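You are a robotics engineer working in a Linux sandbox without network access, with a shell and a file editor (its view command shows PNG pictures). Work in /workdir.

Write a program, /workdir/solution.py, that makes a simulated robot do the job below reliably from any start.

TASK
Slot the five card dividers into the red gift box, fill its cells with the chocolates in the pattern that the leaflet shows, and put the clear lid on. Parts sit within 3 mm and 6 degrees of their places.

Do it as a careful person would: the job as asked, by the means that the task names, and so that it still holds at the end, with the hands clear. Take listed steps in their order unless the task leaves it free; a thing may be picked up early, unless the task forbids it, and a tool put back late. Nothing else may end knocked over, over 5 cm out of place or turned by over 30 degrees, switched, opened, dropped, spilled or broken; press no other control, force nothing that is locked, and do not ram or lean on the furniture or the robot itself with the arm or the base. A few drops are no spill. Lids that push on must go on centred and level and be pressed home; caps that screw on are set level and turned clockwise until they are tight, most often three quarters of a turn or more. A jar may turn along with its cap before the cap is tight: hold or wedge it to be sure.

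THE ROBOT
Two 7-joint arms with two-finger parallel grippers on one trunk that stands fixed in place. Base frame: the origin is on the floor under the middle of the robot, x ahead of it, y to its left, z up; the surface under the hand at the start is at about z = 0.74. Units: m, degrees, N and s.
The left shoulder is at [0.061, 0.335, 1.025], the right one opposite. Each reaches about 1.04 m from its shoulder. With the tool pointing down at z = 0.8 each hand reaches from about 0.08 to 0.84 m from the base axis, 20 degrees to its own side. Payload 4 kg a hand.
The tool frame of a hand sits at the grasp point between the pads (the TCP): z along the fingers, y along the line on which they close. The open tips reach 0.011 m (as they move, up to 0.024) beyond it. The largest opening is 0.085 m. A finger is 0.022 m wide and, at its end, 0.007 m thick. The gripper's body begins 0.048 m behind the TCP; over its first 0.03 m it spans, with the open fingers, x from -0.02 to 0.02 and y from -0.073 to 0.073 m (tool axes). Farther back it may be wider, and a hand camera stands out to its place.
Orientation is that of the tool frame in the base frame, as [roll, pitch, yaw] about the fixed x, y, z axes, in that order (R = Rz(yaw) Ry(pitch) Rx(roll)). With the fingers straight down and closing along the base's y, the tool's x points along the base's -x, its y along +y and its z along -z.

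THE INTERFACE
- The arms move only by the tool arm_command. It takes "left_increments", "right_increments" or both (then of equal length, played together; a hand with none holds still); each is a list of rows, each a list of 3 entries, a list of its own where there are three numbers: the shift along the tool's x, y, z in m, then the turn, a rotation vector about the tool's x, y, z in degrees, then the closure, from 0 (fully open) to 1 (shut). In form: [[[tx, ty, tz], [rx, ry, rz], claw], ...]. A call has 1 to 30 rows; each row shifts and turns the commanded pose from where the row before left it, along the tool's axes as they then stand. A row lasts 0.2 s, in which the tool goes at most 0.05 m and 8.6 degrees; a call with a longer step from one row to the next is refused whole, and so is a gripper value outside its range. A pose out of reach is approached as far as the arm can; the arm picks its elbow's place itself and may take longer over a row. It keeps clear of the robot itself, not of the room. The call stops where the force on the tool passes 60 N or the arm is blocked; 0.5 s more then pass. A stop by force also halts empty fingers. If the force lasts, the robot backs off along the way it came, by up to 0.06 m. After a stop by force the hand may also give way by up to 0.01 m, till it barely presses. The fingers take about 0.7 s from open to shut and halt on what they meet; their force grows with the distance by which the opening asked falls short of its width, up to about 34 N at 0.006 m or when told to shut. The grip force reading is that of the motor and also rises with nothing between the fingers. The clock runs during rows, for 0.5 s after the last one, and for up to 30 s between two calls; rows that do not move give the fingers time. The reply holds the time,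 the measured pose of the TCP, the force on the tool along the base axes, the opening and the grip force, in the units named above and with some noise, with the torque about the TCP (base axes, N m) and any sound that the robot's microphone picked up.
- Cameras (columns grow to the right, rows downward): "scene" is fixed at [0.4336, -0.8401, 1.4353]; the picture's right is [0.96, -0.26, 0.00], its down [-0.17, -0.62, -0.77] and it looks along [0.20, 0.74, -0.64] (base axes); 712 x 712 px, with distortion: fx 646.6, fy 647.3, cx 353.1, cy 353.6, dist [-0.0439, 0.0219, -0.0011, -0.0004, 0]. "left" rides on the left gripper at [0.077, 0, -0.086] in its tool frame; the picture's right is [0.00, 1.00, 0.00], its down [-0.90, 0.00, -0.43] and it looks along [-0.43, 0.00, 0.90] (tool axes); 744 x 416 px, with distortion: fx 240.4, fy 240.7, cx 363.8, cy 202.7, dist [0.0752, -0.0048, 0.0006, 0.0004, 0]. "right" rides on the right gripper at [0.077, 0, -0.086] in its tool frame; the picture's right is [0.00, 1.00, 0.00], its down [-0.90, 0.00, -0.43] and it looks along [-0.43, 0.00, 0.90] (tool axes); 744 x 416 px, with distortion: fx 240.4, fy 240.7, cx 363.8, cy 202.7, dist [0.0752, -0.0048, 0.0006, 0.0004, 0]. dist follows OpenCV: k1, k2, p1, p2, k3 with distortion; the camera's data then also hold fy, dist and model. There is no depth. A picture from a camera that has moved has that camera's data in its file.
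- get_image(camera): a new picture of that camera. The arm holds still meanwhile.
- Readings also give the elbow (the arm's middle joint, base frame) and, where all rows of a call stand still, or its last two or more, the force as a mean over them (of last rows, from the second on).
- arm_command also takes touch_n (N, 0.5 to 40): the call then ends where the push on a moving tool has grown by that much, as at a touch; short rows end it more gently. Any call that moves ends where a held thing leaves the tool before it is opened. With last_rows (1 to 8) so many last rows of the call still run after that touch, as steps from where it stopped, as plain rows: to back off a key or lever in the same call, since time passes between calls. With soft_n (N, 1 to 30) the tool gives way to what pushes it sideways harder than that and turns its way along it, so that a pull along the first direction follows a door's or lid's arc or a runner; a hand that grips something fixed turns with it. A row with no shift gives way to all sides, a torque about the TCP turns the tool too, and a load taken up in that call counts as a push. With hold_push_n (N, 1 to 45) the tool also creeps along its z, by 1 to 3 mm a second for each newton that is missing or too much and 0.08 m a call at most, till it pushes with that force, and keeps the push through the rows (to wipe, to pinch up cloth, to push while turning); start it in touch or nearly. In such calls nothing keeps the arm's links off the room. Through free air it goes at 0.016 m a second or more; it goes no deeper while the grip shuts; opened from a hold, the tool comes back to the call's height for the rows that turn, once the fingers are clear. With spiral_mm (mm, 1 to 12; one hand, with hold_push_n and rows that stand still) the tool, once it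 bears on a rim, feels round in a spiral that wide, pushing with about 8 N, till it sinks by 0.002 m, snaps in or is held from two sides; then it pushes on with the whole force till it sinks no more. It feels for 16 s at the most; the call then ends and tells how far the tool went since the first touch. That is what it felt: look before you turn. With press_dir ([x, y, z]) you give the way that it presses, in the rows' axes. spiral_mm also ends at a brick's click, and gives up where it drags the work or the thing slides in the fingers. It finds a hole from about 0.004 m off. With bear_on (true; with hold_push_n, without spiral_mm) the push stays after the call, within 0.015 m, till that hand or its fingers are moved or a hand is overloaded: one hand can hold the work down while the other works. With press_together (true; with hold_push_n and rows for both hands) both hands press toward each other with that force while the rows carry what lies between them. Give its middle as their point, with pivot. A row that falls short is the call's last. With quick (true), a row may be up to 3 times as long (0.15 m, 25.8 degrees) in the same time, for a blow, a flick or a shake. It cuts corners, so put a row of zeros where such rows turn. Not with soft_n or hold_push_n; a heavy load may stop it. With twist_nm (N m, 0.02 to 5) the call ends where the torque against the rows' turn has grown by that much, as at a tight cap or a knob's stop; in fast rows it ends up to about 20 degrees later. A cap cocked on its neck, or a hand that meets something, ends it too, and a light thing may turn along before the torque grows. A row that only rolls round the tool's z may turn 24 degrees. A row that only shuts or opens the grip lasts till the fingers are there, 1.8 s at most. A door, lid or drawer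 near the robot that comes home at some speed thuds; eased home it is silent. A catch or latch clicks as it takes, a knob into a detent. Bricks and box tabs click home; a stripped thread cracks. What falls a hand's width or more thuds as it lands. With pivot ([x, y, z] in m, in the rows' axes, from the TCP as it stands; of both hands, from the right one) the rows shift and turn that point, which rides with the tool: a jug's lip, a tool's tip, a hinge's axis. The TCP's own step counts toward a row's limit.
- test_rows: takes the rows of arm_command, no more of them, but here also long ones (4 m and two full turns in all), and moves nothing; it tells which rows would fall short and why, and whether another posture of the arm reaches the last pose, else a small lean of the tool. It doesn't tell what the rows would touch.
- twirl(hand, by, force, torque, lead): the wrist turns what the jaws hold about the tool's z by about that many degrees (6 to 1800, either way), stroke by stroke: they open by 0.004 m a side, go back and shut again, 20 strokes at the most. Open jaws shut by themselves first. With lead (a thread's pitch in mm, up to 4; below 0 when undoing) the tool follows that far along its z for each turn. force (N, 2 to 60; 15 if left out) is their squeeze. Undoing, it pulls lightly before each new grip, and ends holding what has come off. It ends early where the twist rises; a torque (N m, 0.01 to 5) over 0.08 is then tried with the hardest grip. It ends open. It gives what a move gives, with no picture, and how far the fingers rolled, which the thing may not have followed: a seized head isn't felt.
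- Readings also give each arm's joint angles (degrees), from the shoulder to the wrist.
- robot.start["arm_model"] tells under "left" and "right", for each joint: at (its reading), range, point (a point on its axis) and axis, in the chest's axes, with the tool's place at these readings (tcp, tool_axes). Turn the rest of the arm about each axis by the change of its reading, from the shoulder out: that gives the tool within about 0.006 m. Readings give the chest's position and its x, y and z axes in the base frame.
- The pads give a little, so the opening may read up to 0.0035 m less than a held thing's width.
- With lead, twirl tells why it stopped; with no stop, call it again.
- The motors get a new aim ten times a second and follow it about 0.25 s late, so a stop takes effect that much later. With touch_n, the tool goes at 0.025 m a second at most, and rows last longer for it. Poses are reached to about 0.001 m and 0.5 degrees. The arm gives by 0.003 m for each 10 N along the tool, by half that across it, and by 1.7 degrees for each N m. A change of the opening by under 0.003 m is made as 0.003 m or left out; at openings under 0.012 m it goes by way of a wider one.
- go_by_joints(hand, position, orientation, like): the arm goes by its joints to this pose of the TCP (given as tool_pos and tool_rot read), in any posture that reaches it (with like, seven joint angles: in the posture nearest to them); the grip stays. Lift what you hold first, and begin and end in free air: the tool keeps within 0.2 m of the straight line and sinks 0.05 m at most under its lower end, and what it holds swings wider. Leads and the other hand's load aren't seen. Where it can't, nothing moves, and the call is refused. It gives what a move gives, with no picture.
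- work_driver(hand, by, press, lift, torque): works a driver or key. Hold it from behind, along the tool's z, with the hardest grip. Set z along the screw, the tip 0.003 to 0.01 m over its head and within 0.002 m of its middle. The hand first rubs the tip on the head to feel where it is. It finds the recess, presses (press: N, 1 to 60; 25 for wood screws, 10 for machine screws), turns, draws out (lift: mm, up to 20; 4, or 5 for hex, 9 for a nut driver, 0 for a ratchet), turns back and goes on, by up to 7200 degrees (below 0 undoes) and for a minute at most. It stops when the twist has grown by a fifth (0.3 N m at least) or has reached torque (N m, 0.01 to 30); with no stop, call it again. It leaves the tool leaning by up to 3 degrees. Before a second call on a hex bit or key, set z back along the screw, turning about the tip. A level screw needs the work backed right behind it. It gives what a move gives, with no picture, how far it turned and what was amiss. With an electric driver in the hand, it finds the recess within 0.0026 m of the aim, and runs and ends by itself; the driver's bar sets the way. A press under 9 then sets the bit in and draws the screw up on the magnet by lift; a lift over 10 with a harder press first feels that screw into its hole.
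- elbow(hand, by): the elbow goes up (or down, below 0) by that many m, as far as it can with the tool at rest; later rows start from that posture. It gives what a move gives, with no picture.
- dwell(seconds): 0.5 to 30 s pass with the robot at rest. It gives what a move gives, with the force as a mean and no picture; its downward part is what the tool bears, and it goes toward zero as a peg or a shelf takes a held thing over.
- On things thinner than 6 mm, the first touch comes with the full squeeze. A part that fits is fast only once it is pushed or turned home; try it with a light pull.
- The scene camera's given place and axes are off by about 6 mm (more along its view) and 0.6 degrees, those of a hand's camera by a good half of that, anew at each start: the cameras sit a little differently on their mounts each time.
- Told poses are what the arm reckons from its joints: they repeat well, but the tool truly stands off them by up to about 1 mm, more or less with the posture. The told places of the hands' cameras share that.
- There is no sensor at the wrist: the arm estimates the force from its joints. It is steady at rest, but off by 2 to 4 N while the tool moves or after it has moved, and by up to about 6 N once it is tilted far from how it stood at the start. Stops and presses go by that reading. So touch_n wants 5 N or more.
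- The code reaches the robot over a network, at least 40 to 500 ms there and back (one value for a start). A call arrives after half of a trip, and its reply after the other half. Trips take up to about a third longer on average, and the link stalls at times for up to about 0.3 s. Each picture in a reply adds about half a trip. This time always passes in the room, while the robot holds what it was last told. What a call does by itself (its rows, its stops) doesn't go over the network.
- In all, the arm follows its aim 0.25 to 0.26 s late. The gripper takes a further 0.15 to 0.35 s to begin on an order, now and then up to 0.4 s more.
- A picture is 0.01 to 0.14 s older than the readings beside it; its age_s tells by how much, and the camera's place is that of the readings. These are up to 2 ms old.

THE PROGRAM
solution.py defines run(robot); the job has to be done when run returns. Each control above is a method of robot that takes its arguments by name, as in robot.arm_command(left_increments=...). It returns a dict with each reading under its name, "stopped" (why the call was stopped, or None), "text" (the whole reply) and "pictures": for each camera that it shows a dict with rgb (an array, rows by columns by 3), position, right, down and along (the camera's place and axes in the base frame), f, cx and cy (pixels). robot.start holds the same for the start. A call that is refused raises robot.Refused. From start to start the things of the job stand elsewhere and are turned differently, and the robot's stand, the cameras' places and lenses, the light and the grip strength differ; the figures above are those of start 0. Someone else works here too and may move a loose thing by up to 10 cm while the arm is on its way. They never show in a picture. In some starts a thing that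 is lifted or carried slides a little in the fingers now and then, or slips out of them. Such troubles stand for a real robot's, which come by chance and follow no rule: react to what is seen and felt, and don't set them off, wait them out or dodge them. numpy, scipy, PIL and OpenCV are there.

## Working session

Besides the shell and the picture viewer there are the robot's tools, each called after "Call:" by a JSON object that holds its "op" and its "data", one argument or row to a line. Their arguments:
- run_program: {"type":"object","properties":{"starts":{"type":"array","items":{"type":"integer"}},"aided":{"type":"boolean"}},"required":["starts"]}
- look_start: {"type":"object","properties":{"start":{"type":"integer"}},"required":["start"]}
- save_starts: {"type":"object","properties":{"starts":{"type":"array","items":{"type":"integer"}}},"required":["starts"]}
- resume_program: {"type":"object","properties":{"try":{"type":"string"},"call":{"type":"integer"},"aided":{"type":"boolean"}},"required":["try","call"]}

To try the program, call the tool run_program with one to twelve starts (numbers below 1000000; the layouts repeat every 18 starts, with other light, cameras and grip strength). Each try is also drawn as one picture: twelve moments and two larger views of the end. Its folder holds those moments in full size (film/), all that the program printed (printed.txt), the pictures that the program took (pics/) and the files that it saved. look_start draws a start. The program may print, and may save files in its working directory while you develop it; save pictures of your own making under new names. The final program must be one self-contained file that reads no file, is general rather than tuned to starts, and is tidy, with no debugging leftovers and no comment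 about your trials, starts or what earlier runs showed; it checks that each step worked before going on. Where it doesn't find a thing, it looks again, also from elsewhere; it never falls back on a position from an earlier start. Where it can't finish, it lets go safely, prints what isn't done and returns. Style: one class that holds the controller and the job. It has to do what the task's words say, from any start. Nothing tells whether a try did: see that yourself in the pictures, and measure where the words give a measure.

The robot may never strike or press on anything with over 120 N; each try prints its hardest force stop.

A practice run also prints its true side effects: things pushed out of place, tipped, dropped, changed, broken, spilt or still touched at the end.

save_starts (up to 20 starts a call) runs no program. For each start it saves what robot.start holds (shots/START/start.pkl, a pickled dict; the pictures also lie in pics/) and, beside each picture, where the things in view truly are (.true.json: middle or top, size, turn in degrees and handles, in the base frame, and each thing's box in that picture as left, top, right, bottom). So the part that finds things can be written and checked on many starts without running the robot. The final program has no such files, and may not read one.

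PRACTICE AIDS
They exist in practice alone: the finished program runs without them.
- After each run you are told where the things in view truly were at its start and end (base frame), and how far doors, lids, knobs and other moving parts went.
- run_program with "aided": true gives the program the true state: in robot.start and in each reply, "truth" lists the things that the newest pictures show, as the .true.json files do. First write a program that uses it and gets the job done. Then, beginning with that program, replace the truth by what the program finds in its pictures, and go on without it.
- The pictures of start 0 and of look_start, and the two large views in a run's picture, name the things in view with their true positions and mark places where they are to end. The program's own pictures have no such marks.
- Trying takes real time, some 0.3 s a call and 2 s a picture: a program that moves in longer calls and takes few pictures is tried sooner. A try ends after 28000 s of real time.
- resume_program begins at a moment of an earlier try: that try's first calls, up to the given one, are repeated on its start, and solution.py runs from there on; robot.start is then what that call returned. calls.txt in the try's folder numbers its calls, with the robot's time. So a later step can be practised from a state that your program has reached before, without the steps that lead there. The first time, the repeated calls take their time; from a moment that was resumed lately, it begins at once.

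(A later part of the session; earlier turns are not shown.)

View /workdir/v/m0.jpg

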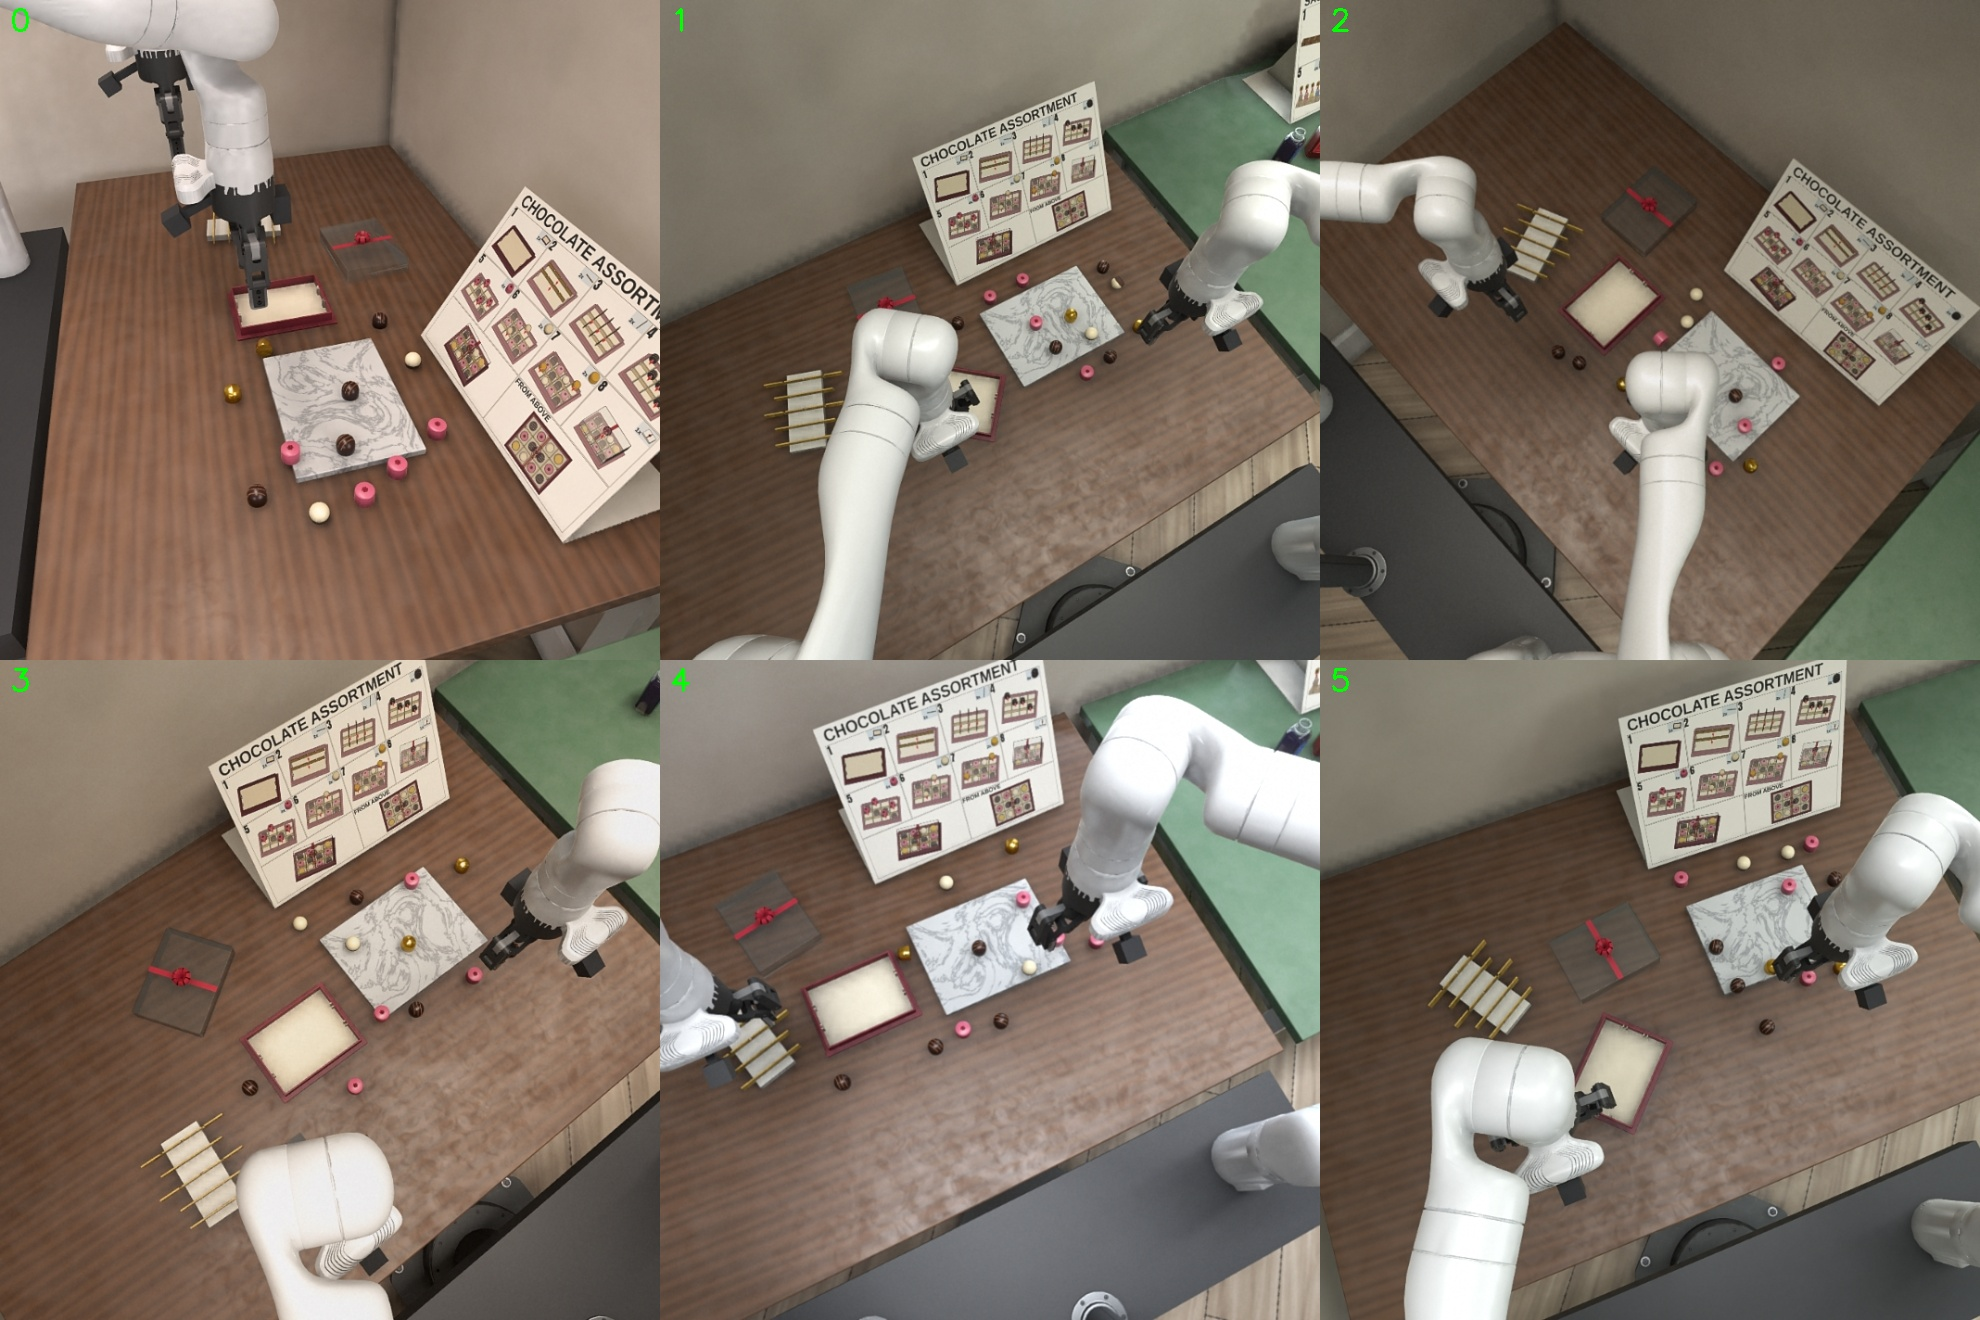

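View /workdir/v/a.png

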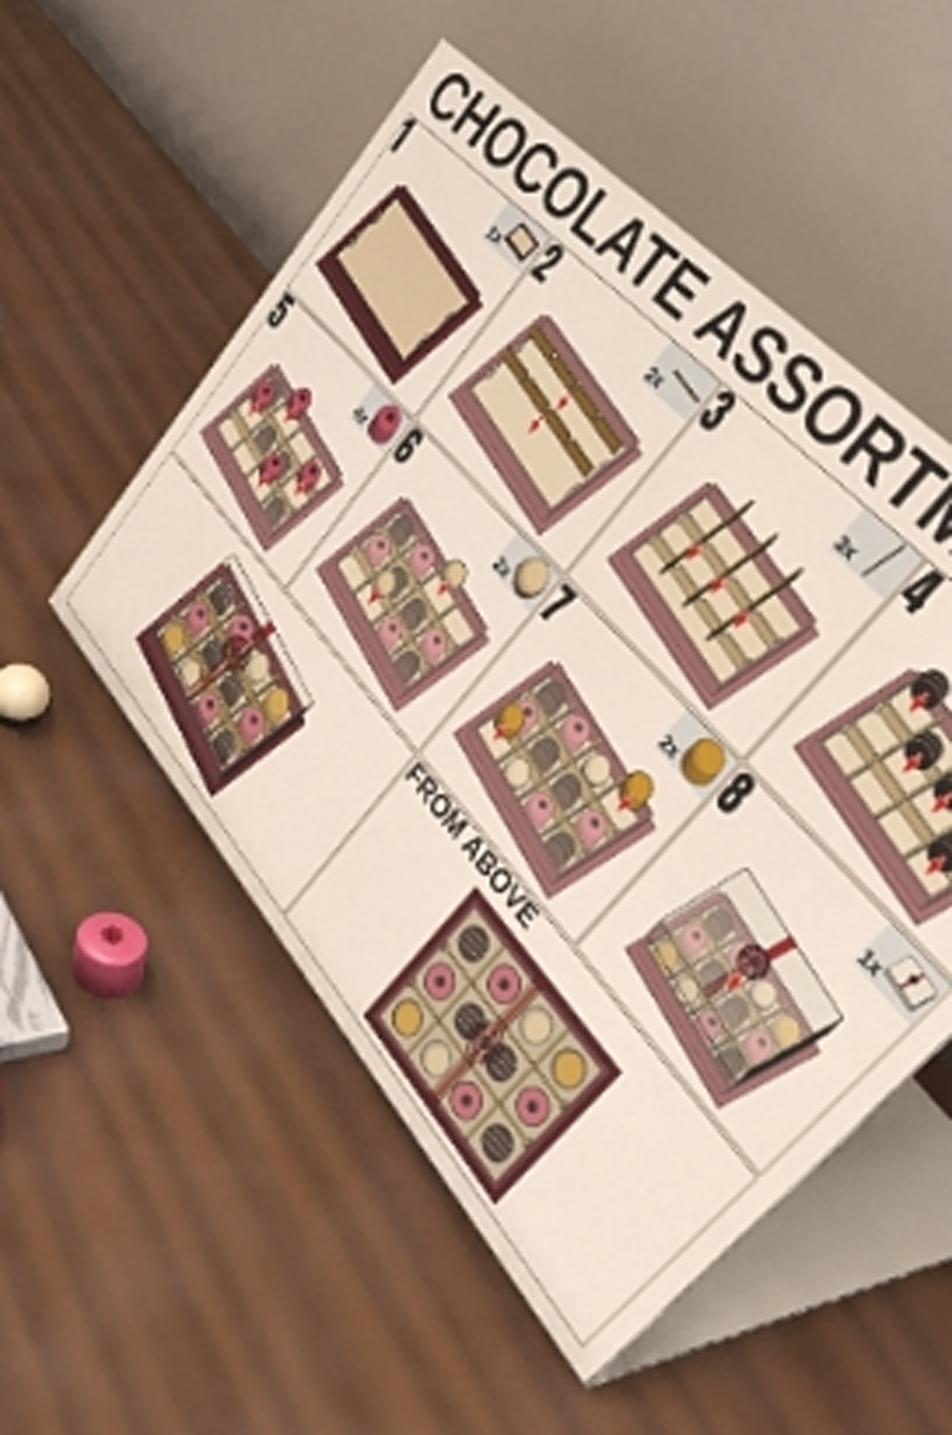

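View /workdir/v/b.png

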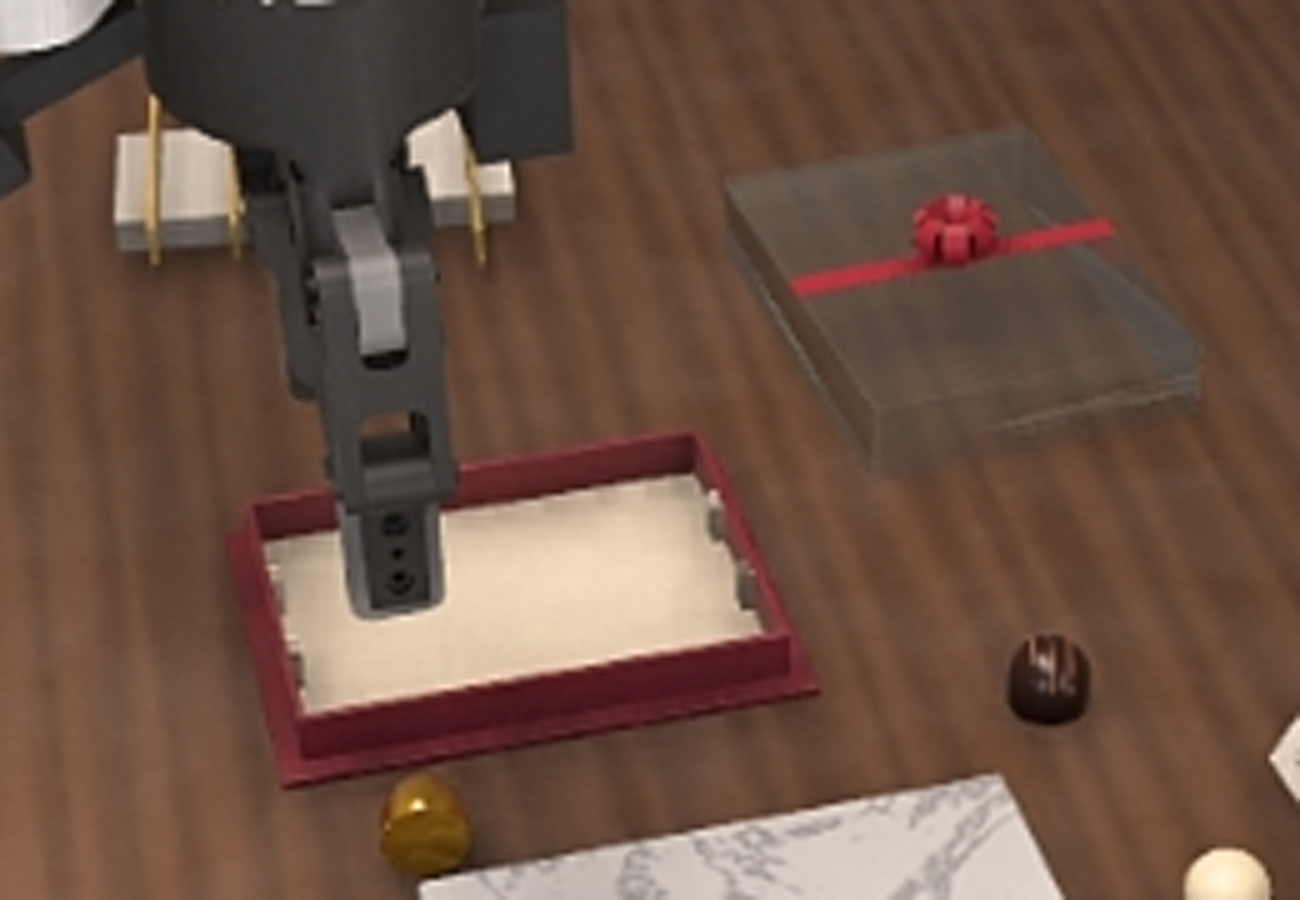

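View /workdir/v/m1.jpg

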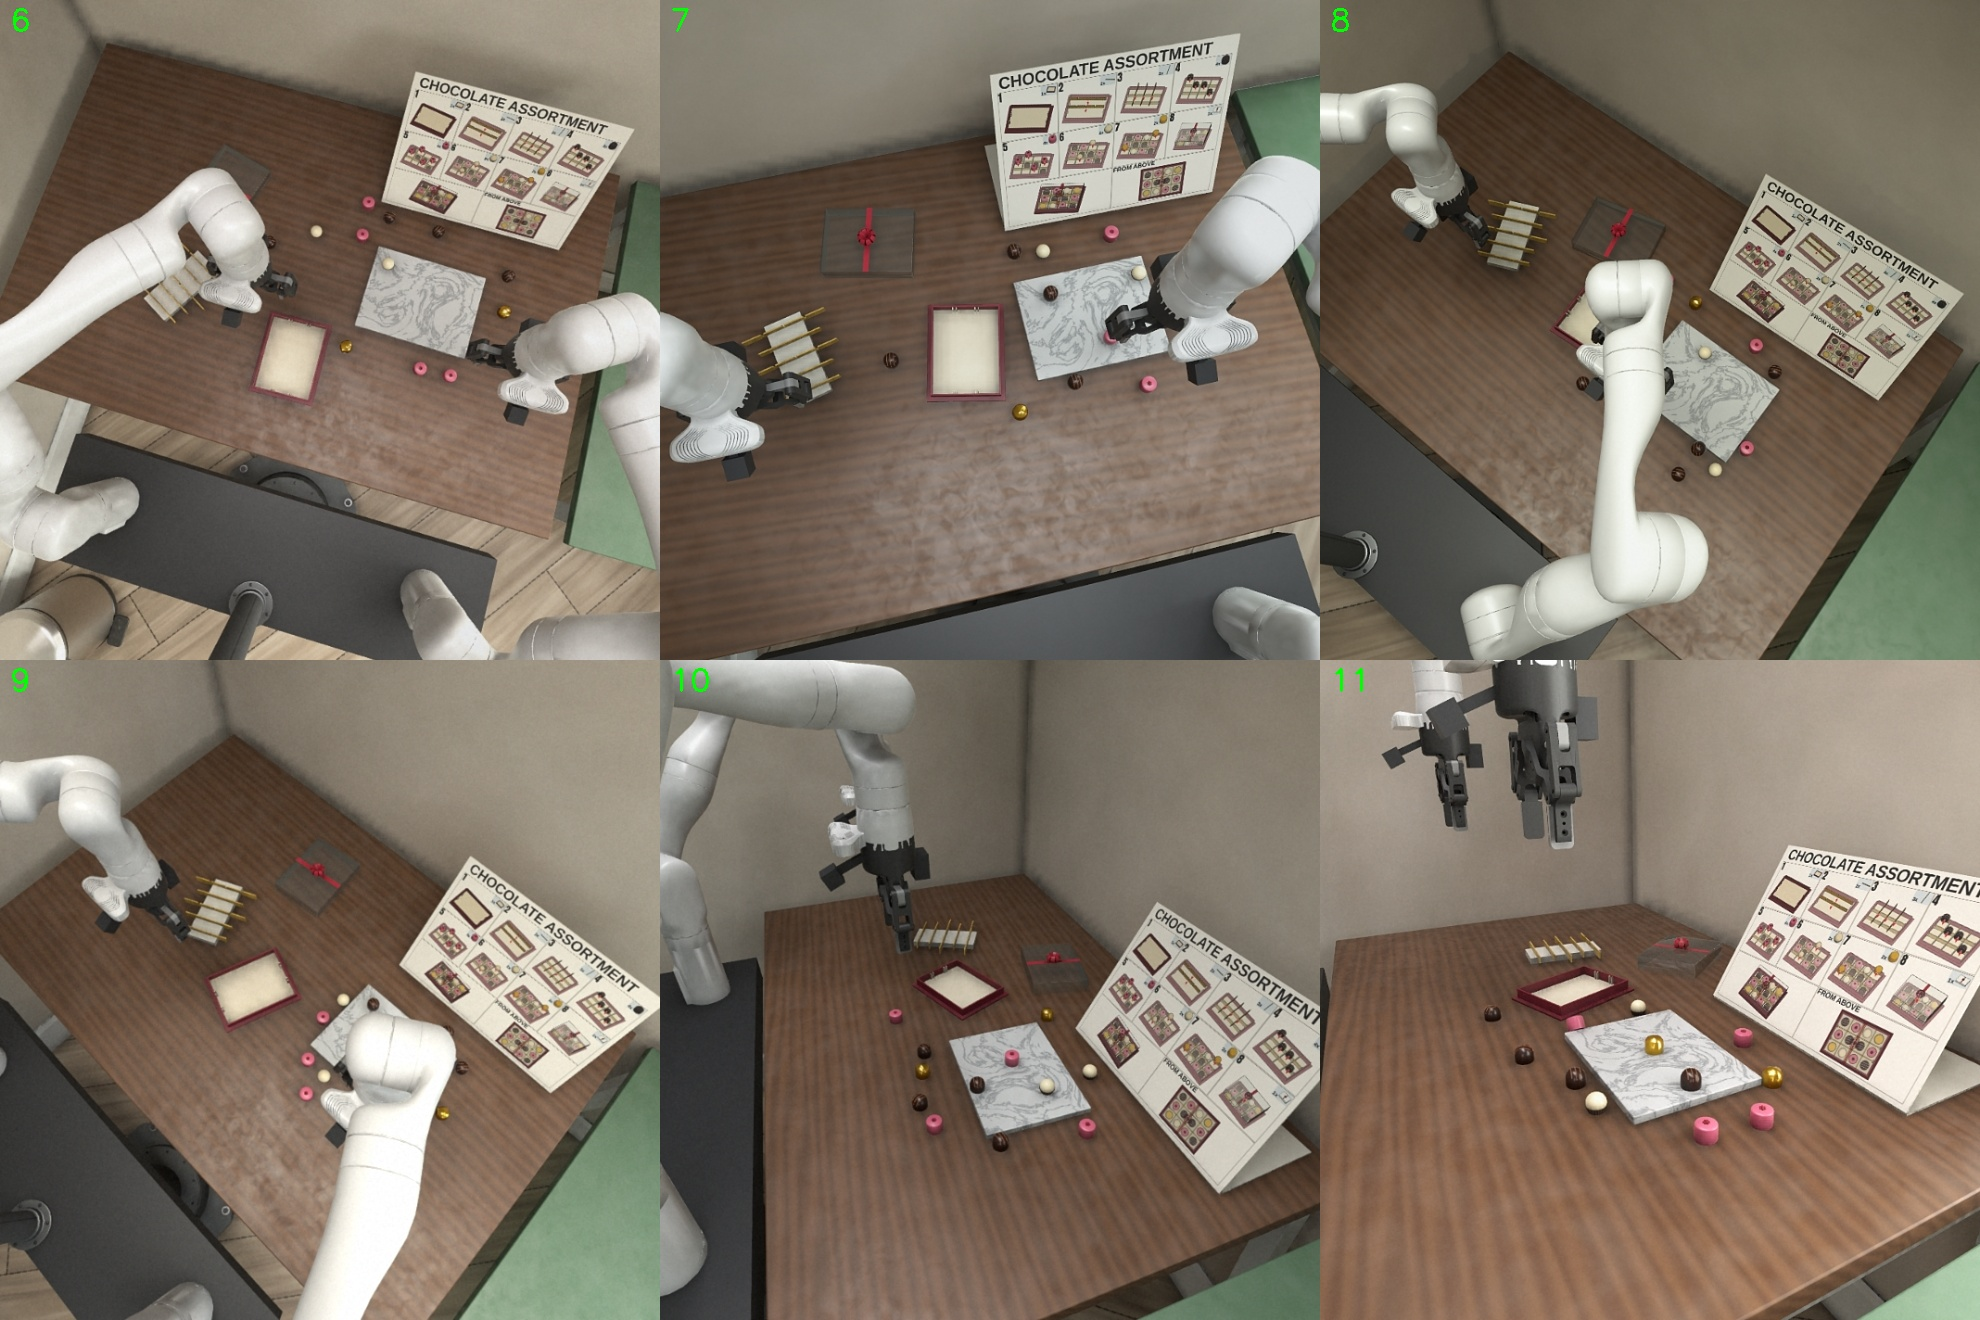

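View /workdir/v/m2.jpg

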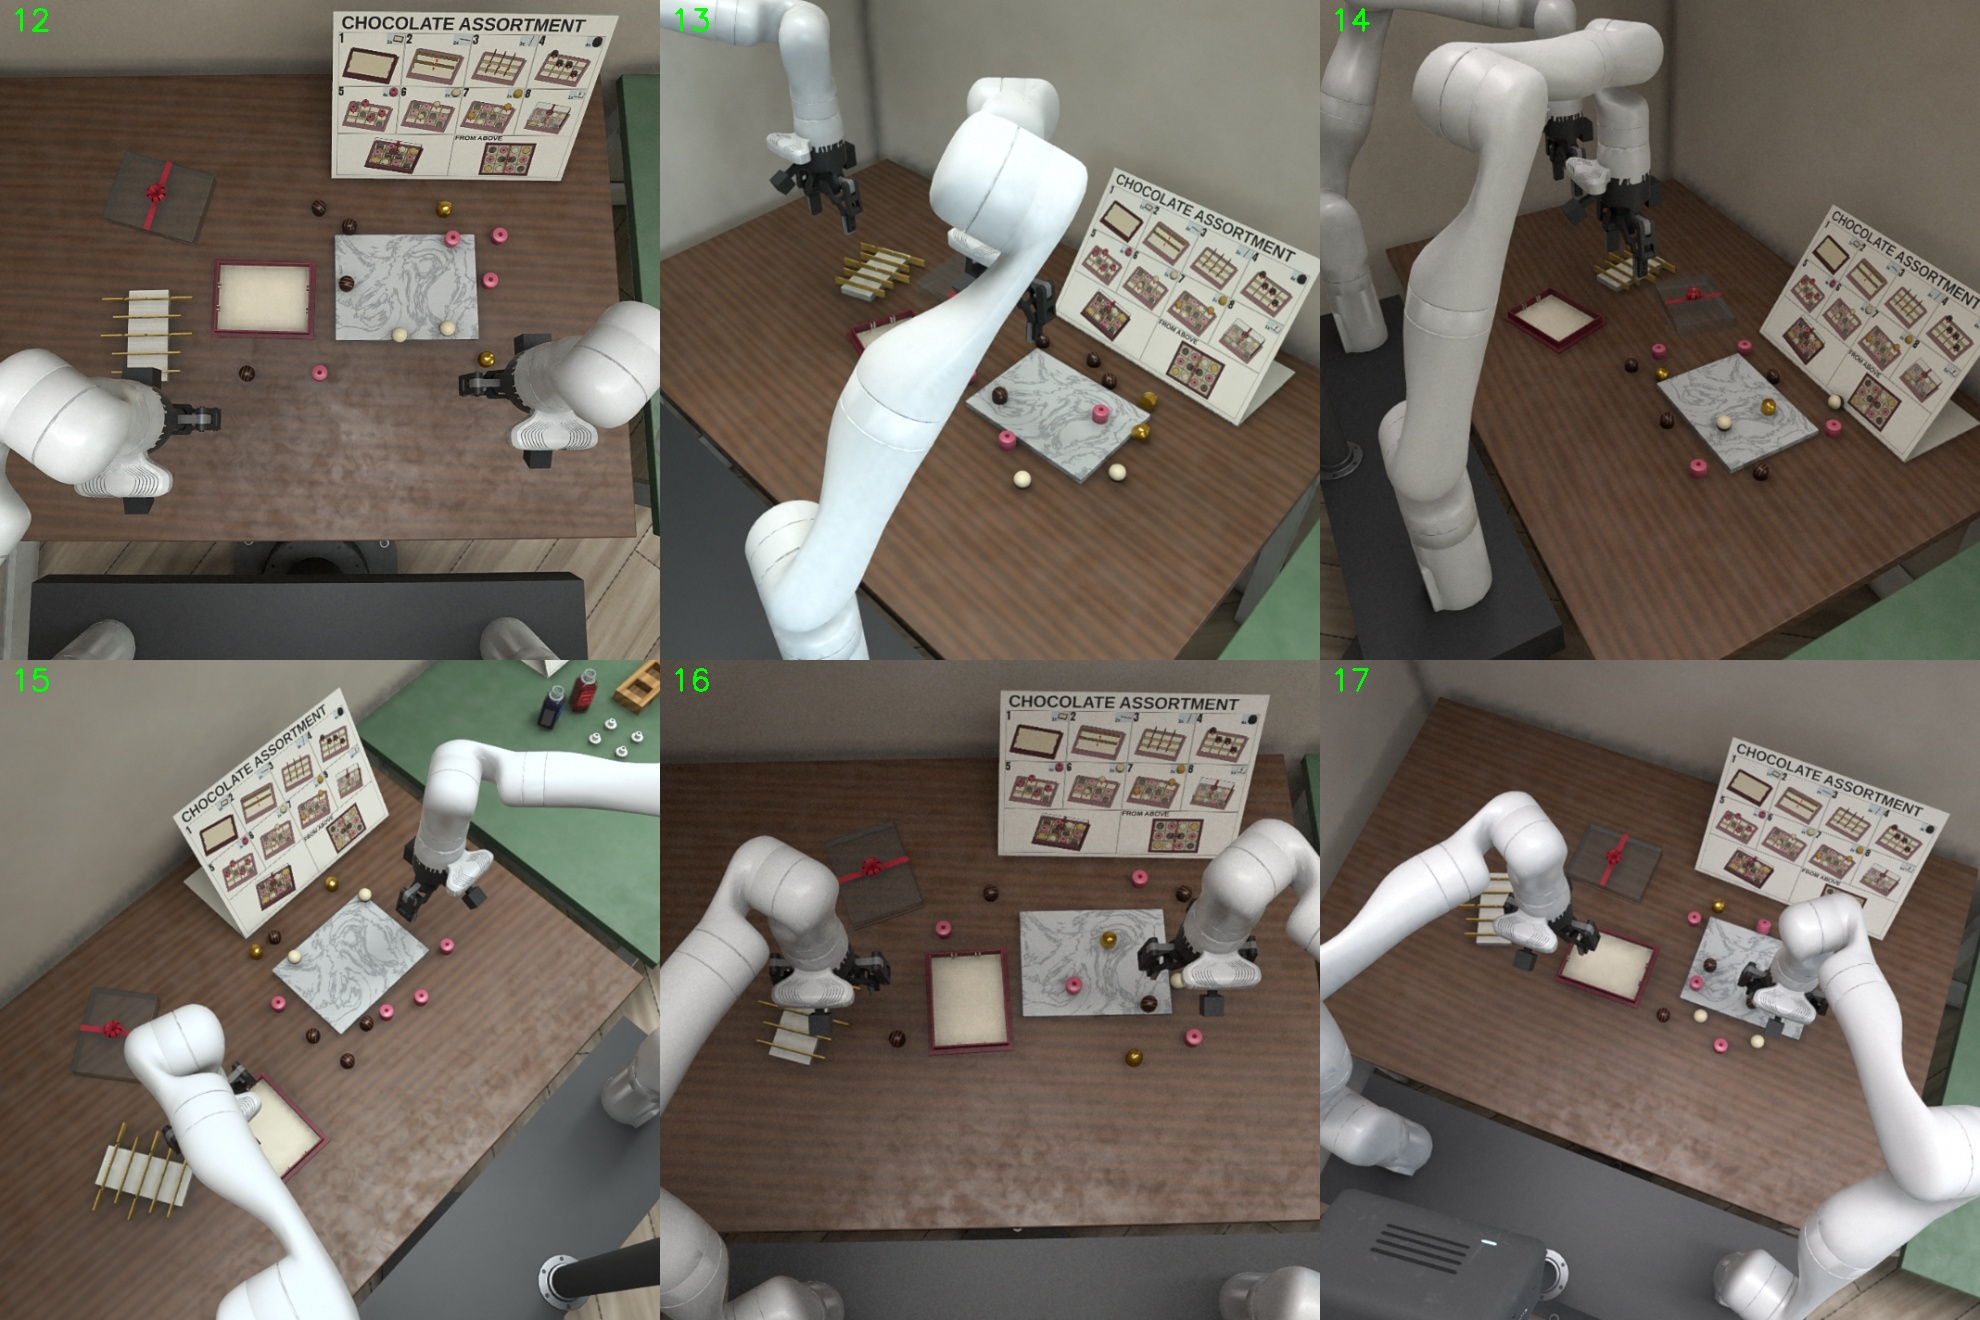

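```bash
cd /workdir; python3 -c "
import json,pickle
for i in range(18):
    T={}
    for c in ['scene','left','right']:
        for t in json.load(open(f'shots/{i}/pics/000_{c}.true.json'))['things']:
            T[(t['name'],tuple(t['centre']))]=t
    d=pickle.load(open(f'shots/{i}/start.pkl','rb'))
    print('==',i,d['left_tool_pos'],d['left_tool_rot'],d['right_tool_pos'],d['right_tool_rot'],d['chest position'],d['pictures']['scene']['position'],d['pictures']['left']['f'],d['pictures']['left']['rgb'].shape)
    s=''
    for k,t in T.items():
        if 'choc' in t['name'] or 'truffle' in t['name']: continue
        s+=f\"{t['name'][:10]} {t['centre']} {t['yaw']}; \"
    print(s, set(k[0] for k in T) - {'red gift box','long card divider','short card divider','dark chocolate','raspberry chocolate','white truffle'})
"
```

```text
== 0 [0.4421, 0.1244, 1.0439] [180.0, 0.0, 179.9] [0.5058, -0.1983, 0.982] [-180.0, 0.0, 180.0] [0.0, 0.0, 1.0248] [ 0.4336 -0.8401  1.4353] 240.4 (416, 744, 3)
red gift b [0.578, 0.036, 0.751] 180.0; long card  [0.621, 0.327, 0.756] -98.0; long card  [0.558, 0.335, 0.756] -98.0; short card [0.494, 0.344, 0.756] -98.0; short card [0.526, 0.34, 0.756] -98.0; short card [0.589, 0.331, 0.756] -98.0;  set()
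== 1 [0.5211, 0.1536, 0.9858] [-180.0, 0.1, -180.0] [0.4774, -0.2599, 0.9985] [-180.0, 0.0, -180.0] [-0.0001, -0.0, 1.0248] [0.2951 0.1823 1.788 ] 240.4 (416, 744, 3)
red gift b [0.614, 0.083, 0.751] 51.0; long card  [0.801, 0.337, 0.756] -108.0; long card  [0.74, 0.357, 0.756] -108.0; short card [0.679, 0.377, 0.756] -108.0; short card [0.71, 0.367, 0.756] -108.0; short card [0.77, 0.347, 0.756] -108.0;  set()
== 2 [0.447, 0.1088, 1.0421] [180.0, 0.0, -179.9] [0.4839, -0.2474, 1.031] [-180.0, 0.1, 180.0] [0.0001, -0.0001, 1.025] [ 0.322  -0.3661  2.0991] 240.4 (416, 744, 3)
red gift b [0.643, 0.061, 0.751] 1.0; long card  [0.681, 0.295, 0.756] -69.0; long card  [0.621, 0.272, 0.756] -69.0; short card [0.562, 0.249, 0.756] -69.0; short card [0.592, 0.261, 0.756] -69.0; short card [0.651, 0.284, 0.756] -69.0;  set()
== 3 [0.4136, 0.2012, 1.0759] [180.0, 0.0, -179.9] [0.5039, -0.2051, 1.0318] [179.9, 0.0, 179.8] [0.0002, 0.0001, 1.0245] [0.412  0.1817 1.8279] 240.4 (416, 744, 3)
red gift b [0.625, 0.086, 0.751] -91.0; long card  [0.607, 0.351, 0.756] -93.0; long card  [0.544, 0.354, 0.756] -93.0; short card [0.48, 0.358, 0.756] -93.0; short card [0.512, 0.356, 0.756] -93.0; short card [0.576, 0.352, 0.756] -93.0;  set()
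== 4 [0.4993, 0.2897, 1.0384] [180.0, 0.0, 180.0] [0.4293, -0.1647, 1.0729] [180.0, 0.0, -180.0] [0.0001, -0.0, 1.0248] [0.1821 0.09   1.7663] 240.4 (416, 744, 3)
red gift b [0.584, 0.142, 0.751] -89.0; long card  [0.656, 0.358, 0.756] -74.0; long card  [0.595, 0.34, 0.756] -74.0; short card [0.533, 0.323, 0.756] -74.0; short card [0.564, 0.332, 0.756] -74.0; short card [0.625, 0.349, 0.756] -74.0;  set()
== 5 [0.4226, 0.1805, 1.0838] [-180.0, 0.0, -180.0] [0.4981, -0.2181, 1.0604] [180.0, 0.1, 179.9] [0.0001, -0.0001, 1.0247] [0.329  0.1038 1.8571] 240.4 (416, 744, 3)
red gift b [0.508, 0.084, 0.751] 135.0; long card  [0.786, 0.298, 0.756] -57.0; long card  [0.732, 0.264, 0.756] -57.0; short card [0.678, 0.229, 0.756] -57.0; short card [0.705, 0.247, 0.756] -57.0; short card [0.759, 0.281, 0.756] -57.0;  set()
== 6 [0.5266, 0.1341, 0.9961] [180.0, -0.1, -179.8] [0.5006, -0.3017, 1.0322] [-180.0, 0.1, 179.9] [-0.0, 0.0, 1.0247] [ 0.3353 -0.0527  1.8742] 240.4 (416, 744, 3)
red gift b [0.448, 0.066, 0.751] -178.0; long card  [0.59, 0.315, 0.756] -120.0; long card  [0.535, 0.347, 0.756] -120.0; short card [0.48, 0.379, 0.756] -120.0; short card [0.507, 0.363, 0.756] -120.0; short card [0.563, 0.331, 0.756] -120.0;  set()
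== 7 [0.5046, 0.2926, 1.0417] [-179.8, 0.0, -180.0] [0.4963, -0.222, 1.0617] [180.0, 0.0, 180.0] [0.0, -0.0002, 1.0249] [0.3379 0.0455 1.8066] 240.4 (416, 744, 3)
red gift b [0.593, 0.019, 0.751] 169.0; long card  [0.706, 0.333, 0.756] -77.0; long card  [0.644, 0.319, 0.756] -77.0; short card [0.582, 0.304, 0.756] -77.0; short card [0.613, 0.312, 0.756] -77.0; short card [0.675, 0.326, 0.756] -77.0;  set()
== 8 [0.5141, 0.1756, 1.0025] [180.0, 0.0, -179.9] [0.4826, -0.2517, 1.0534] [179.9, 0.2, 179.7] [0.0001, 0.0, 1.0247] [ 0.2031 -0.4863  2.1525] 240.4 (416, 744, 3)
red gift b [0.596, -0.077, 0.751] -86.0; long card  [0.699, 0.245, 0.756] -66.0; long card  [0.64, 0.219, 0.756] -66.0; short card [0.582, 0.193, 0.756] -66.0; short card [0.611, 0.206, 0.756] -66.0; short card [0.67, 0.232, 0.756] -66.0;  set()
== 9 [0.519, 0.1604, 0.977] [180.0, 0.0, 180.0] [0.5319, -0.3324, 0.9925] [180.0, 0.1, -179.9] [0.0, 0.0001, 1.0246] [ 0.3939 -0.3595  1.7809] 240.4 (416, 744, 3)
red gift b [0.576, 0.035, 0.751] -21.0; long card  [0.711, 0.265, 0.756] -67.0; long card  [0.652, 0.24, 0.756] -67.0; short card [0.593, 0.215, 0.756] -67.0; short card [0.623, 0.227, 0.756] -67.0; short card [0.681, 0.252, 0.756] -67.0;  set()
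== 10 [0.5011, 0.3001, 1.008] [-179.9, 0.0, 180.0] [0.4491, -0.1026, 1.0526] [-180.0, 0.1, -180.0] [-0.0002, -0.0001, 1.0249] [ 0.3399 -0.7965  1.4133] 240.4 (416, 744, 3)
red gift b [0.613, 0.144, 0.751] 113.0; long card  [0.703, 0.35, 0.756] -116.0; long card  [0.646, 0.379, 0.756] -116.0; short card [0.588, 0.407, 0.756] -116.0; short card [0.617, 0.393, 0.756] -116.0; short card [0.674, 0.364, 0.756] -116.0;  set()
== 11 [0.4355, 0.1482, 1.0542] [180.0, 0.0, -179.9] [0.4575, -0.2934, 1.0751] [-180.0, 0.1, -180.0] [-0.0001, -0.0001, 1.0247] [ 0.2977 -0.8203  1.1259] 240.4 (416, 744, 3)
red gift b [0.595, 0.063, 0.751] 21.0; long card  [0.718, 0.292, 0.756] -95.0; long card  [0.655, 0.298, 0.756] -95.0; short card [0.591, 0.304, 0.756] -95.0; short card [0.623, 0.301, 0.756] -95.0; short card [0.686, 0.295, 0.756] -95.0;  set()
== 12 [0.4308, 0.1612, 1.068] [180.0, 0.0, -179.9] [0.4709, -0.2723, 1.0182] [-179.9, 0.1, 179.9] [0.0001, 0.0001, 1.0248] [ 0.4294 -0.0371  1.8302] 240.4 (416, 744, 3)
red gift b [0.646, 0.077, 0.751] -92.0; long card  [0.644, 0.278, 0.756] -89.0; long card  [0.58, 0.277, 0.756] -89.0; short card [0.516, 0.276, 0.756] -89.0; short card [0.548, 0.277, 0.756] -89.0; short card [0.612, 0.278, 0.756] -89.0;  set()
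== 13 [0.5065, 0.1974, 0.997] [180.0, 0.0, -179.9] [0.5012, -0.2103, 1.0034] [-180.0, 0.0, -180.0] [-0.0, -0.0, 1.0247] [-0.1362 -0.7634  1.6849] 240.4 (416, 744, 3)
red gift b [0.536, 0.089, 0.751] -109.0; long card  [0.725, 0.319, 0.756] -72.0; long card  [0.664, 0.3, 0.756] -72.0; short card [0.603, 0.281, 0.756] -72.0; short card [0.633, 0.29, 0.756] -72.0; short card [0.694, 0.31, 0.756] -72.0;  set()
== 14 [0.4972, 0.2181, 1.0403] [-180.0, 0.0, -180.0] [0.435, -0.1498, 1.0826] [179.9, 0.1, 180.0] [0.0001, 0.0001, 1.0248] [ 0.005  -0.9894  1.6504] 240.4 (416, 744, 3)
red gift b [0.435, 0.194, 0.751] 109.0; long card  [0.732, 0.301, 0.756] -74.0; long card  [0.671, 0.284, 0.756] -74.0; short card [0.609, 0.266, 0.756] -74.0; short card [0.64, 0.275, 0.756] -74.0; short card [0.702, 0.292, 0.756] -74.0;  set()
== 15 [0.4846, 0.2455, 1.033] [180.0, -0.1, -180.0] [0.5253, -0.2646, 0.9867] [-180.0, 0.0, 180.0] [-0.0001, 0.0001, 1.0247] [0.1581 0.3257 2.1332] 240.4 (416, 744, 3)
red gift b [0.485, 0.173, 0.751] -1.0; long card  [0.633, 0.414, 0.756] -59.0; long card  [0.579, 0.381, 0.756] -59.0; short card [0.524, 0.348, 0.756] -59.0; short card [0.551, 0.365, 0.756] -59.0; short card [0.606, 0.398, 0.756] -59.0;  set()
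== 16 [0.4785, 0.2574, 1.0475] [179.9, 0.0, -180.0] [0.5005, -0.2122, 1.0227] [180.0, 0.1, -179.9] [0.0001, -0.0002, 1.0248] [0.1196 0.0675 2.1018] 240.4 (416, 744, 3)
red gift b [0.552, 0.091, 0.751] -177.0; long card  [0.591, 0.347, 0.756] -106.0; long card  [0.529, 0.365, 0.756] -106.0; short card [0.467, 0.382, 0.756] -106.0; short card [0.498, 0.373, 0.756] -106.0; short card [0.56, 0.356, 0.756] -106.0;  set()
== 17 [0.4375, 0.1422, 1.0795] [180.0, 0.0, -179.9] [0.4964, -0.2226, 0.9893] [179.9, 0.1, 180.0] [0.0001, -0.0001, 1.0248] [ 0.0781 -0.15    2.1243] 240.4 (416, 744, 3)
red gift b [0.539, 0.114, 0.751] 91.0; long card  [0.63, 0.398, 0.756] -70.0; long card  [0.57, 0.376, 0.756] -70.0; short card [0.509, 0.354, 0.756] -70.0; short card [0.54, 0.365, 0.756] -70.0; short card [0.6, 0.387, 0.756] -70.0;  set()
```

```bash
cd /workdir; mkdir -p dev; cat > dev/base.py <<'EOF'
import numpy as np, cv2, pickle, time
from scipy.spatial.transform import Rotation as Rot

def rpy(r): return Rot.from_euler('xyz', r, degrees=True).as_matrix()
def down(yaw, tilt=0.0):
    """tool pointing down; yaw 0: camera looks ahead (+x); tilt>0 swings the fingers forward"""
    return Rot.from_euler('z', yaw, degrees=True).as_matrix() @ Rot.from_euler('y', -tilt, degrees=True).as_matrix() @ np.diag([-1., 1, -1])

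class Bot:
    def __init__(s, robot):
        s.r = robot; s.last = robot.start
        s.claw = {h: float(np.clip(1 - s.last[h + '_opening'] / 0.0853, 0, 1)) for h in ('left', 'right')}
        s.shots = []
    def pose(s, h):
        return np.array(s.last[h + '_tool_pos']), rpy(s.last[h + '_tool_rot'])
    def rows(s, h, p, R, step=0.04, ang=8.0, claw=None):
        p0, R0 = s.pose(h)
        rv = Rot.from_matrix(R0.T @ R).as_rotvec(degrees=True)
        n = int(max(1, np.ceil(np.linalg.norm(p - p0) / step), np.ceil(np.linalg.norm(rv) / ang)))
        out = []
        for i in range(n):
            Ri = R0 @ Rot.from_rotvec(rv * i / n, degrees=True).as_matrix()
            out.append([(Ri.T @ (p - p0) / n).tolist(), (rv / n).tolist(), s.claw[h] if claw is None else claw])
        return out
    def cmd(s, h, rows, **kw):
        s.last = s.r.arm_command(**{h + '_increments': rows}, **kw)
        s.claw[h] = rows[-1][2]
        return s.last
    def move(s, h, p, R=None, step=0.04, claw=None, **kw):
        p = np.array(p, float)
        if R is None: R = s.pose(h)[1]
        rows = s.rows(h, p, R, step, claw=claw)
        while rows:
            s.cmd(h, rows[:30], **kw); rows = rows[30:]
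            if s.last['stopped']: print('stopped', s.last['stopped']); break
        q, Q = s.pose(h)
        print(h, 'move', np.round(p, 4), 'err mm', np.round((q - p) * 1e3, 2), 'deg', np.round(Rot.from_matrix(Q @ R.T).as_rotvec(degrees=True), 2), 'F', s.last[h + '_ft_force'], 't', s.last['t'], 'J', s.last[h + '_joint angles'], 'open', s.last[h+'_opening'], s.last[h+'_grasp_force'])
        return s.last
    def grip(s, h, claw):
        s.cmd(h, [[[0, 0, 0], [0, 0, 0], claw]])
        print(h, 'grip', claw, s.last[h + '_opening'], s.last[h + '_grasp_force'], 't', s.last['t'])
    def shot(s, cam, tag=''):
        r = s.r.get_image(camera=cam)
        pic = r['pictures'][cam]
        print('shot', len(s.shots), cam, tag, [k for k in r.keys()] if not s.shots else '')
        d = dict(pic); d['tag'] = tag; d['cam'] = cam; d['truth'] = r.get('truth')
        d['reading'] = {k: v for k, v in r.items() if k not in ('pictures', 'truth')}
        d['last'] = {k: v for k, v in s.last.items() if k not in ('pictures', 'truth')}
        s.shots.append(d)
        return d
    def save(s):
        pickle.dump(s.shots, open('shots.pkl', 'wb'))
EOF
cat > dev/e1.py <<'EOF'
def run(robot):
    b = Bot(robot)
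    print(robot.start.get('truth'))
    L = 'left'; Rr = 'right'
    r = b.move(Rr, [0.45, -0.35, 1.0], down(0)); print(r['text']); print(r.keys(), r['pictures'].keys())
    # box
    b.move(L, [0.60, 0.036, 0.88], down(0)); b.shot(L, 'box')
    b.move(L, [0.60, 0.036, 0.80], down(0)); b.shot(L, 'box low')
    b.move(L, [0.66, 0.036, 0.80], down(0)); b.shot(L, 'box low far')
    b.move(L, [0.60, 0.036, 0.82], down(0))
    b.move(L, [0.578, 0.06, 0.80], down(90)); b.shot(L, 'box side')
    b.move(L, [0.655, 0.06, 0.785], down(90)); b.shot(L, 'box side slot')
    b.move(L, [0.60, 0.1, 0.88], down(0))
    # rack
    b.move(L, [0.56, 0.335, 0.88], down(0)); b.shot(L, 'rack')
    b.move(L, [0.52, 0.34, 0.80], down(-8)); b.shot(L, 'rack low')
    b.move(L, [0.62, 0.327, 0.80], down(-8)); b.shot(L, 'rack low 2')
    b.move(L, [0.558, 0.335, 0.82], down(82)); b.shot(L, 'rack along')
    b.move(L, [0.56, 0.335, 0.9], down(0))
    # lid
    b.move(L, [0.78, 0.16, 0.88], down(0)); b.shot(L, 'lid')
    b.move(L, [0.78, 0.16, 0.82], down(0)); b.shot(L, 'lid low')
    b.move(L, [0.5, 0.35, 1.0], down(0))
    # chocolates
    b.move(Rr, [0.6, -0.25, 0.92], down(0)); b.shot(Rr, 'chocs')
    b.move(Rr, [0.6, -0.36, 0.81], down(0)); b.shot(Rr, 'chocs low')
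    b.move(Rr, [0.49, -0.13, 0.79], down(0)); b.shot(Rr, 'gold low')
    b.move(Rr, [0.6, -0.25, 0.92], down(0))
    b.move(Rr, [0.74, -0.3, 0.92], down(0, 25)); b.shot(Rr, 'leaflet')
    b.shot('scene')
    b.save()
EOF
cat dev/base.py dev/e1.py > solution.py
```

```text
(no output)
```

Call:
{"op": "run_program", "data": {
  "starts": [0],
  "aided": true
}}

```text
start 0: the program ran to its end; ended at 45 s after 37 calls; force stops 0; side effects: none; picture: runs/002_start0/film.png
truly, at the start (base frame, m): red gift box middle [0.578, 0.036, 0.751], turned 180.0 degrees; long card divider middle [0.621, 0.327, 0.756], turned -98.0 degrees; long card divider middle [0.558, 0.335, 0.756], turned -98.0 degrees; short card divider middle [0.494, 0.344, 0.756], turned -98.0 degrees; short card divider middle [0.526, 0.34, 0.756], turned -98.0 degrees; short card divider middle [0.589, 0.331, 0.756], turned -98.0 degrees; dark chocolate middle [0.464, -0.36, 0.752], turned 159.0 degrees; dark chocolate middle [0.599, -0.319, 0.764], turned 15.0 degrees; dark chocolate middle [0.741, -0.057, 0.752], turned 70.0 degrees; dark chocolate middle [0.636, -0.22, 0.764], turned 30.0 degrees; raspberry chocolate middle [0.659, -0.368, 0.751], turned -161.0 degrees; raspberry chocolate middle [0.739, -0.319, 0.751], turned -47.0 degrees; raspberry chocolate middle [0.602, -0.398, 0.751], turned 58.0 degrees; raspberry chocolate middle [0.521, -0.313, 0.763], turned -77.0 degrees; white truffle middle [0.759, -0.172, 0.752], turned -136.0 degrees; white truffle middle [0.537, -0.409, 0.752], turned -176.0 degrees
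truly, at the end (base frame, m): red gift box middle [0.578, 0.036, 0.751], turned 180.0 degrees; long card divider middle [0.621, 0.327, 0.756], turned -98.0 degrees; long card divider middle [0.558, 0.335, 0.756], turned -98.0 degrees; short card divider middle [0.494, 0.344, 0.756], turned -98.0 degrees; short card divider middle [0.526, 0.34, 0.756], turned -98.0 degrees; short card divider middle [0.589, 0.331, 0.756], turned -98.0 degrees; dark chocolate middle [0.464, -0.36, 0.752], turned 159.0 degrees; dark chocolate middle [0.599, -0.319, 0.764], turned 15.0 degrees; dark chocolate middle [0.741, -0.057, 0.752], turned 70.0 degrees; dark chocolate middle [0.636, -0.22, 0.764], turned 30.0 degrees; raspberry chocolate middle [0.659, -0.368, 0.751], turned -161.0 degrees; raspberry chocolate middle [0.739, -0.319, 0.751], turned -47.0 degrees; raspberry chocolate middle [0.602, -0.398, 0.751], turned 58.0 degrees; raspberry chocolate middle [0.521, -0.313, 0.763], turned -77.0 degrees; white truffle middle [0.759, -0.172, 0.752], turned -136.0 degrees; white truffle middle [0.537, -0.409, 0.752], turned -176.0 degrees
 [-0.6 -0.2 -0.3] deg [ 0.1 -0.5  0.2] F [-0.5, -0.7, -2.1] t 15.8 J [11.7, 47.7, -23.4, 68.9, 19.0, 66.7, 144.3] open 0.0853 0.0
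left move [0.56  0.335 0.88 ] err mm [-0.1 -0.2 -0.2] deg [ 0.2 -0.1  0. ] F [-1.7, 0.6, -1.0] t 18.3 J [-15.8, 37.8, -24.9, 89.2, 18.2, 56.9, 165.5] open 0.0853 0.1
shot 5 left rack 
left move [0.52 0.34 0.8 ] err mm [0.3 0.7 0. ] deg [-0.06  0.31  0.  ] F [-0.6, 1.5, -0.7] t 20.4 J [-22.9, 44.1, -33.6, 101.1, 32.8, 45.2, 161.0] open 0.0853 0.1
shot 6 left rack low 
left move [0.62  0.327 0.8  ] err mm [-0.4 -0.9 -0.2] deg [-0.3   0.04 -0.1 ] F [-2.0, -2.1, -2.2] t 21.6 J [-17.6, 53.5, -33.9, 79.4, 32.0, 56.9, 165.0] open 0.0853 0.0
shot 7 left rack low 2 
left move [0.558 0.335 0.82 ] err mm [-0.1 -0.3  1. ] deg [ 0.06 -0.31  0.2 ] F [-0.4, -1.0, -1.3] t 24.7 J [-8.5, 40.7, -12.5, 93.6, 11.3, 46.6, 89.0] open 0.0853 0.0
shot 8 left rack along 
left move [0.56  0.335 0.9  ] err mm [0.7 0.7 0.2] deg [0.2 0.  0. ] F [-2.2, 0.9, -2.0] t 27.5 J [-22.1, 38.9, -36.1, 87.1, 25.0, 62.1, 160.2] open 0.0853 0.0
left move [0.78 0.16 0.88] err mm [-20.8  14.3   0.4] deg [-0.1  0.  -0. ] F [0.2, -1.3, -1.1] t 30.4 J [12.1, 76.8, -29.2, 1.8, 28.9, 101.6, 166.9] open 0.0853 0.0
shot 9 left lid 
left move [0.78 0.16 0.82] err mm [-15.4   9.8  40.8] deg [-0.2 -0.5 -0. ] F [0.9, 0.8, 0.0] t 31.6 J [11.8, 77.4, -29.0, 4.5, 28.5, 98.1, 165.9] open 0.0853 0.1
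shot 10 left lid low 
left move [0.5  0.35 1.  ] err mm [0.4 0.4 0.5] deg [ 0.1 -0.1 -0.1] F [1.6, -0.4, -0.5] t 34.8 J [-29.8, 25.4, -40.2, 89.1, 17.0, 71.7, 167.1] open 0.0853 0.0
right move [ 0.6  -0.25  0.92] err mm [ 0.1 -0.4  0.2] deg [ 0. -0. -0.] F [1.1, 1.0, 0.6] t 37.1 J [-14.4, 45.5, -44.7, 74.8, 31.8, 72.1, 148.9] open 0.0853 0.0
shot 11 right chocs 
right move [ 0.6  -0.36  0.81] err mm [0.1 1.5 0.7] deg [ 0. -0. -0.] F [1.5, 0.2, 1.6] t 39.3 J [-25.0, 52.8, -40.9, 83.4, 37.9, 58.1, 155.0] open 0.0853 0.2
shot 12 right chocs low 
right move [ 0.49 -0.13  0.79] err mm [ 0.4 -0.8 -0.7] deg [-0.2 -0.1 -0.1] F [1.5, -0.4, 1.4] t 41.4 J [1.4, 47.8, -37.9, 98.9, 38.8, 47.2, 122.2] open 0.0853 0.1
shot 13 right gold low 
right move [ 0.6  -0.25  0.92] err mm [ 0.4 -0.8  0.5] deg [ 0.2 -0.  -0. ] F [2.4, 1.7, -0.8] t 43.2 J [-14.5, 45.6, -44.8, 74.8, 31.7, 72.2, 149.0] open 0.0853 0.0
right move [ 0.74 -0.3   0.92] err mm [ 0.   0.5 -1.5] deg [ 0.18  0.3  -0.02] F [0.6, 1.3, 0.9] t 44.7 J [-17.6, 46.8, -40.0, 76.2, 44.4, 45.8, 147.4] open 0.0853 0.0
shot 14 right leaflet 
shot 15 scene
```

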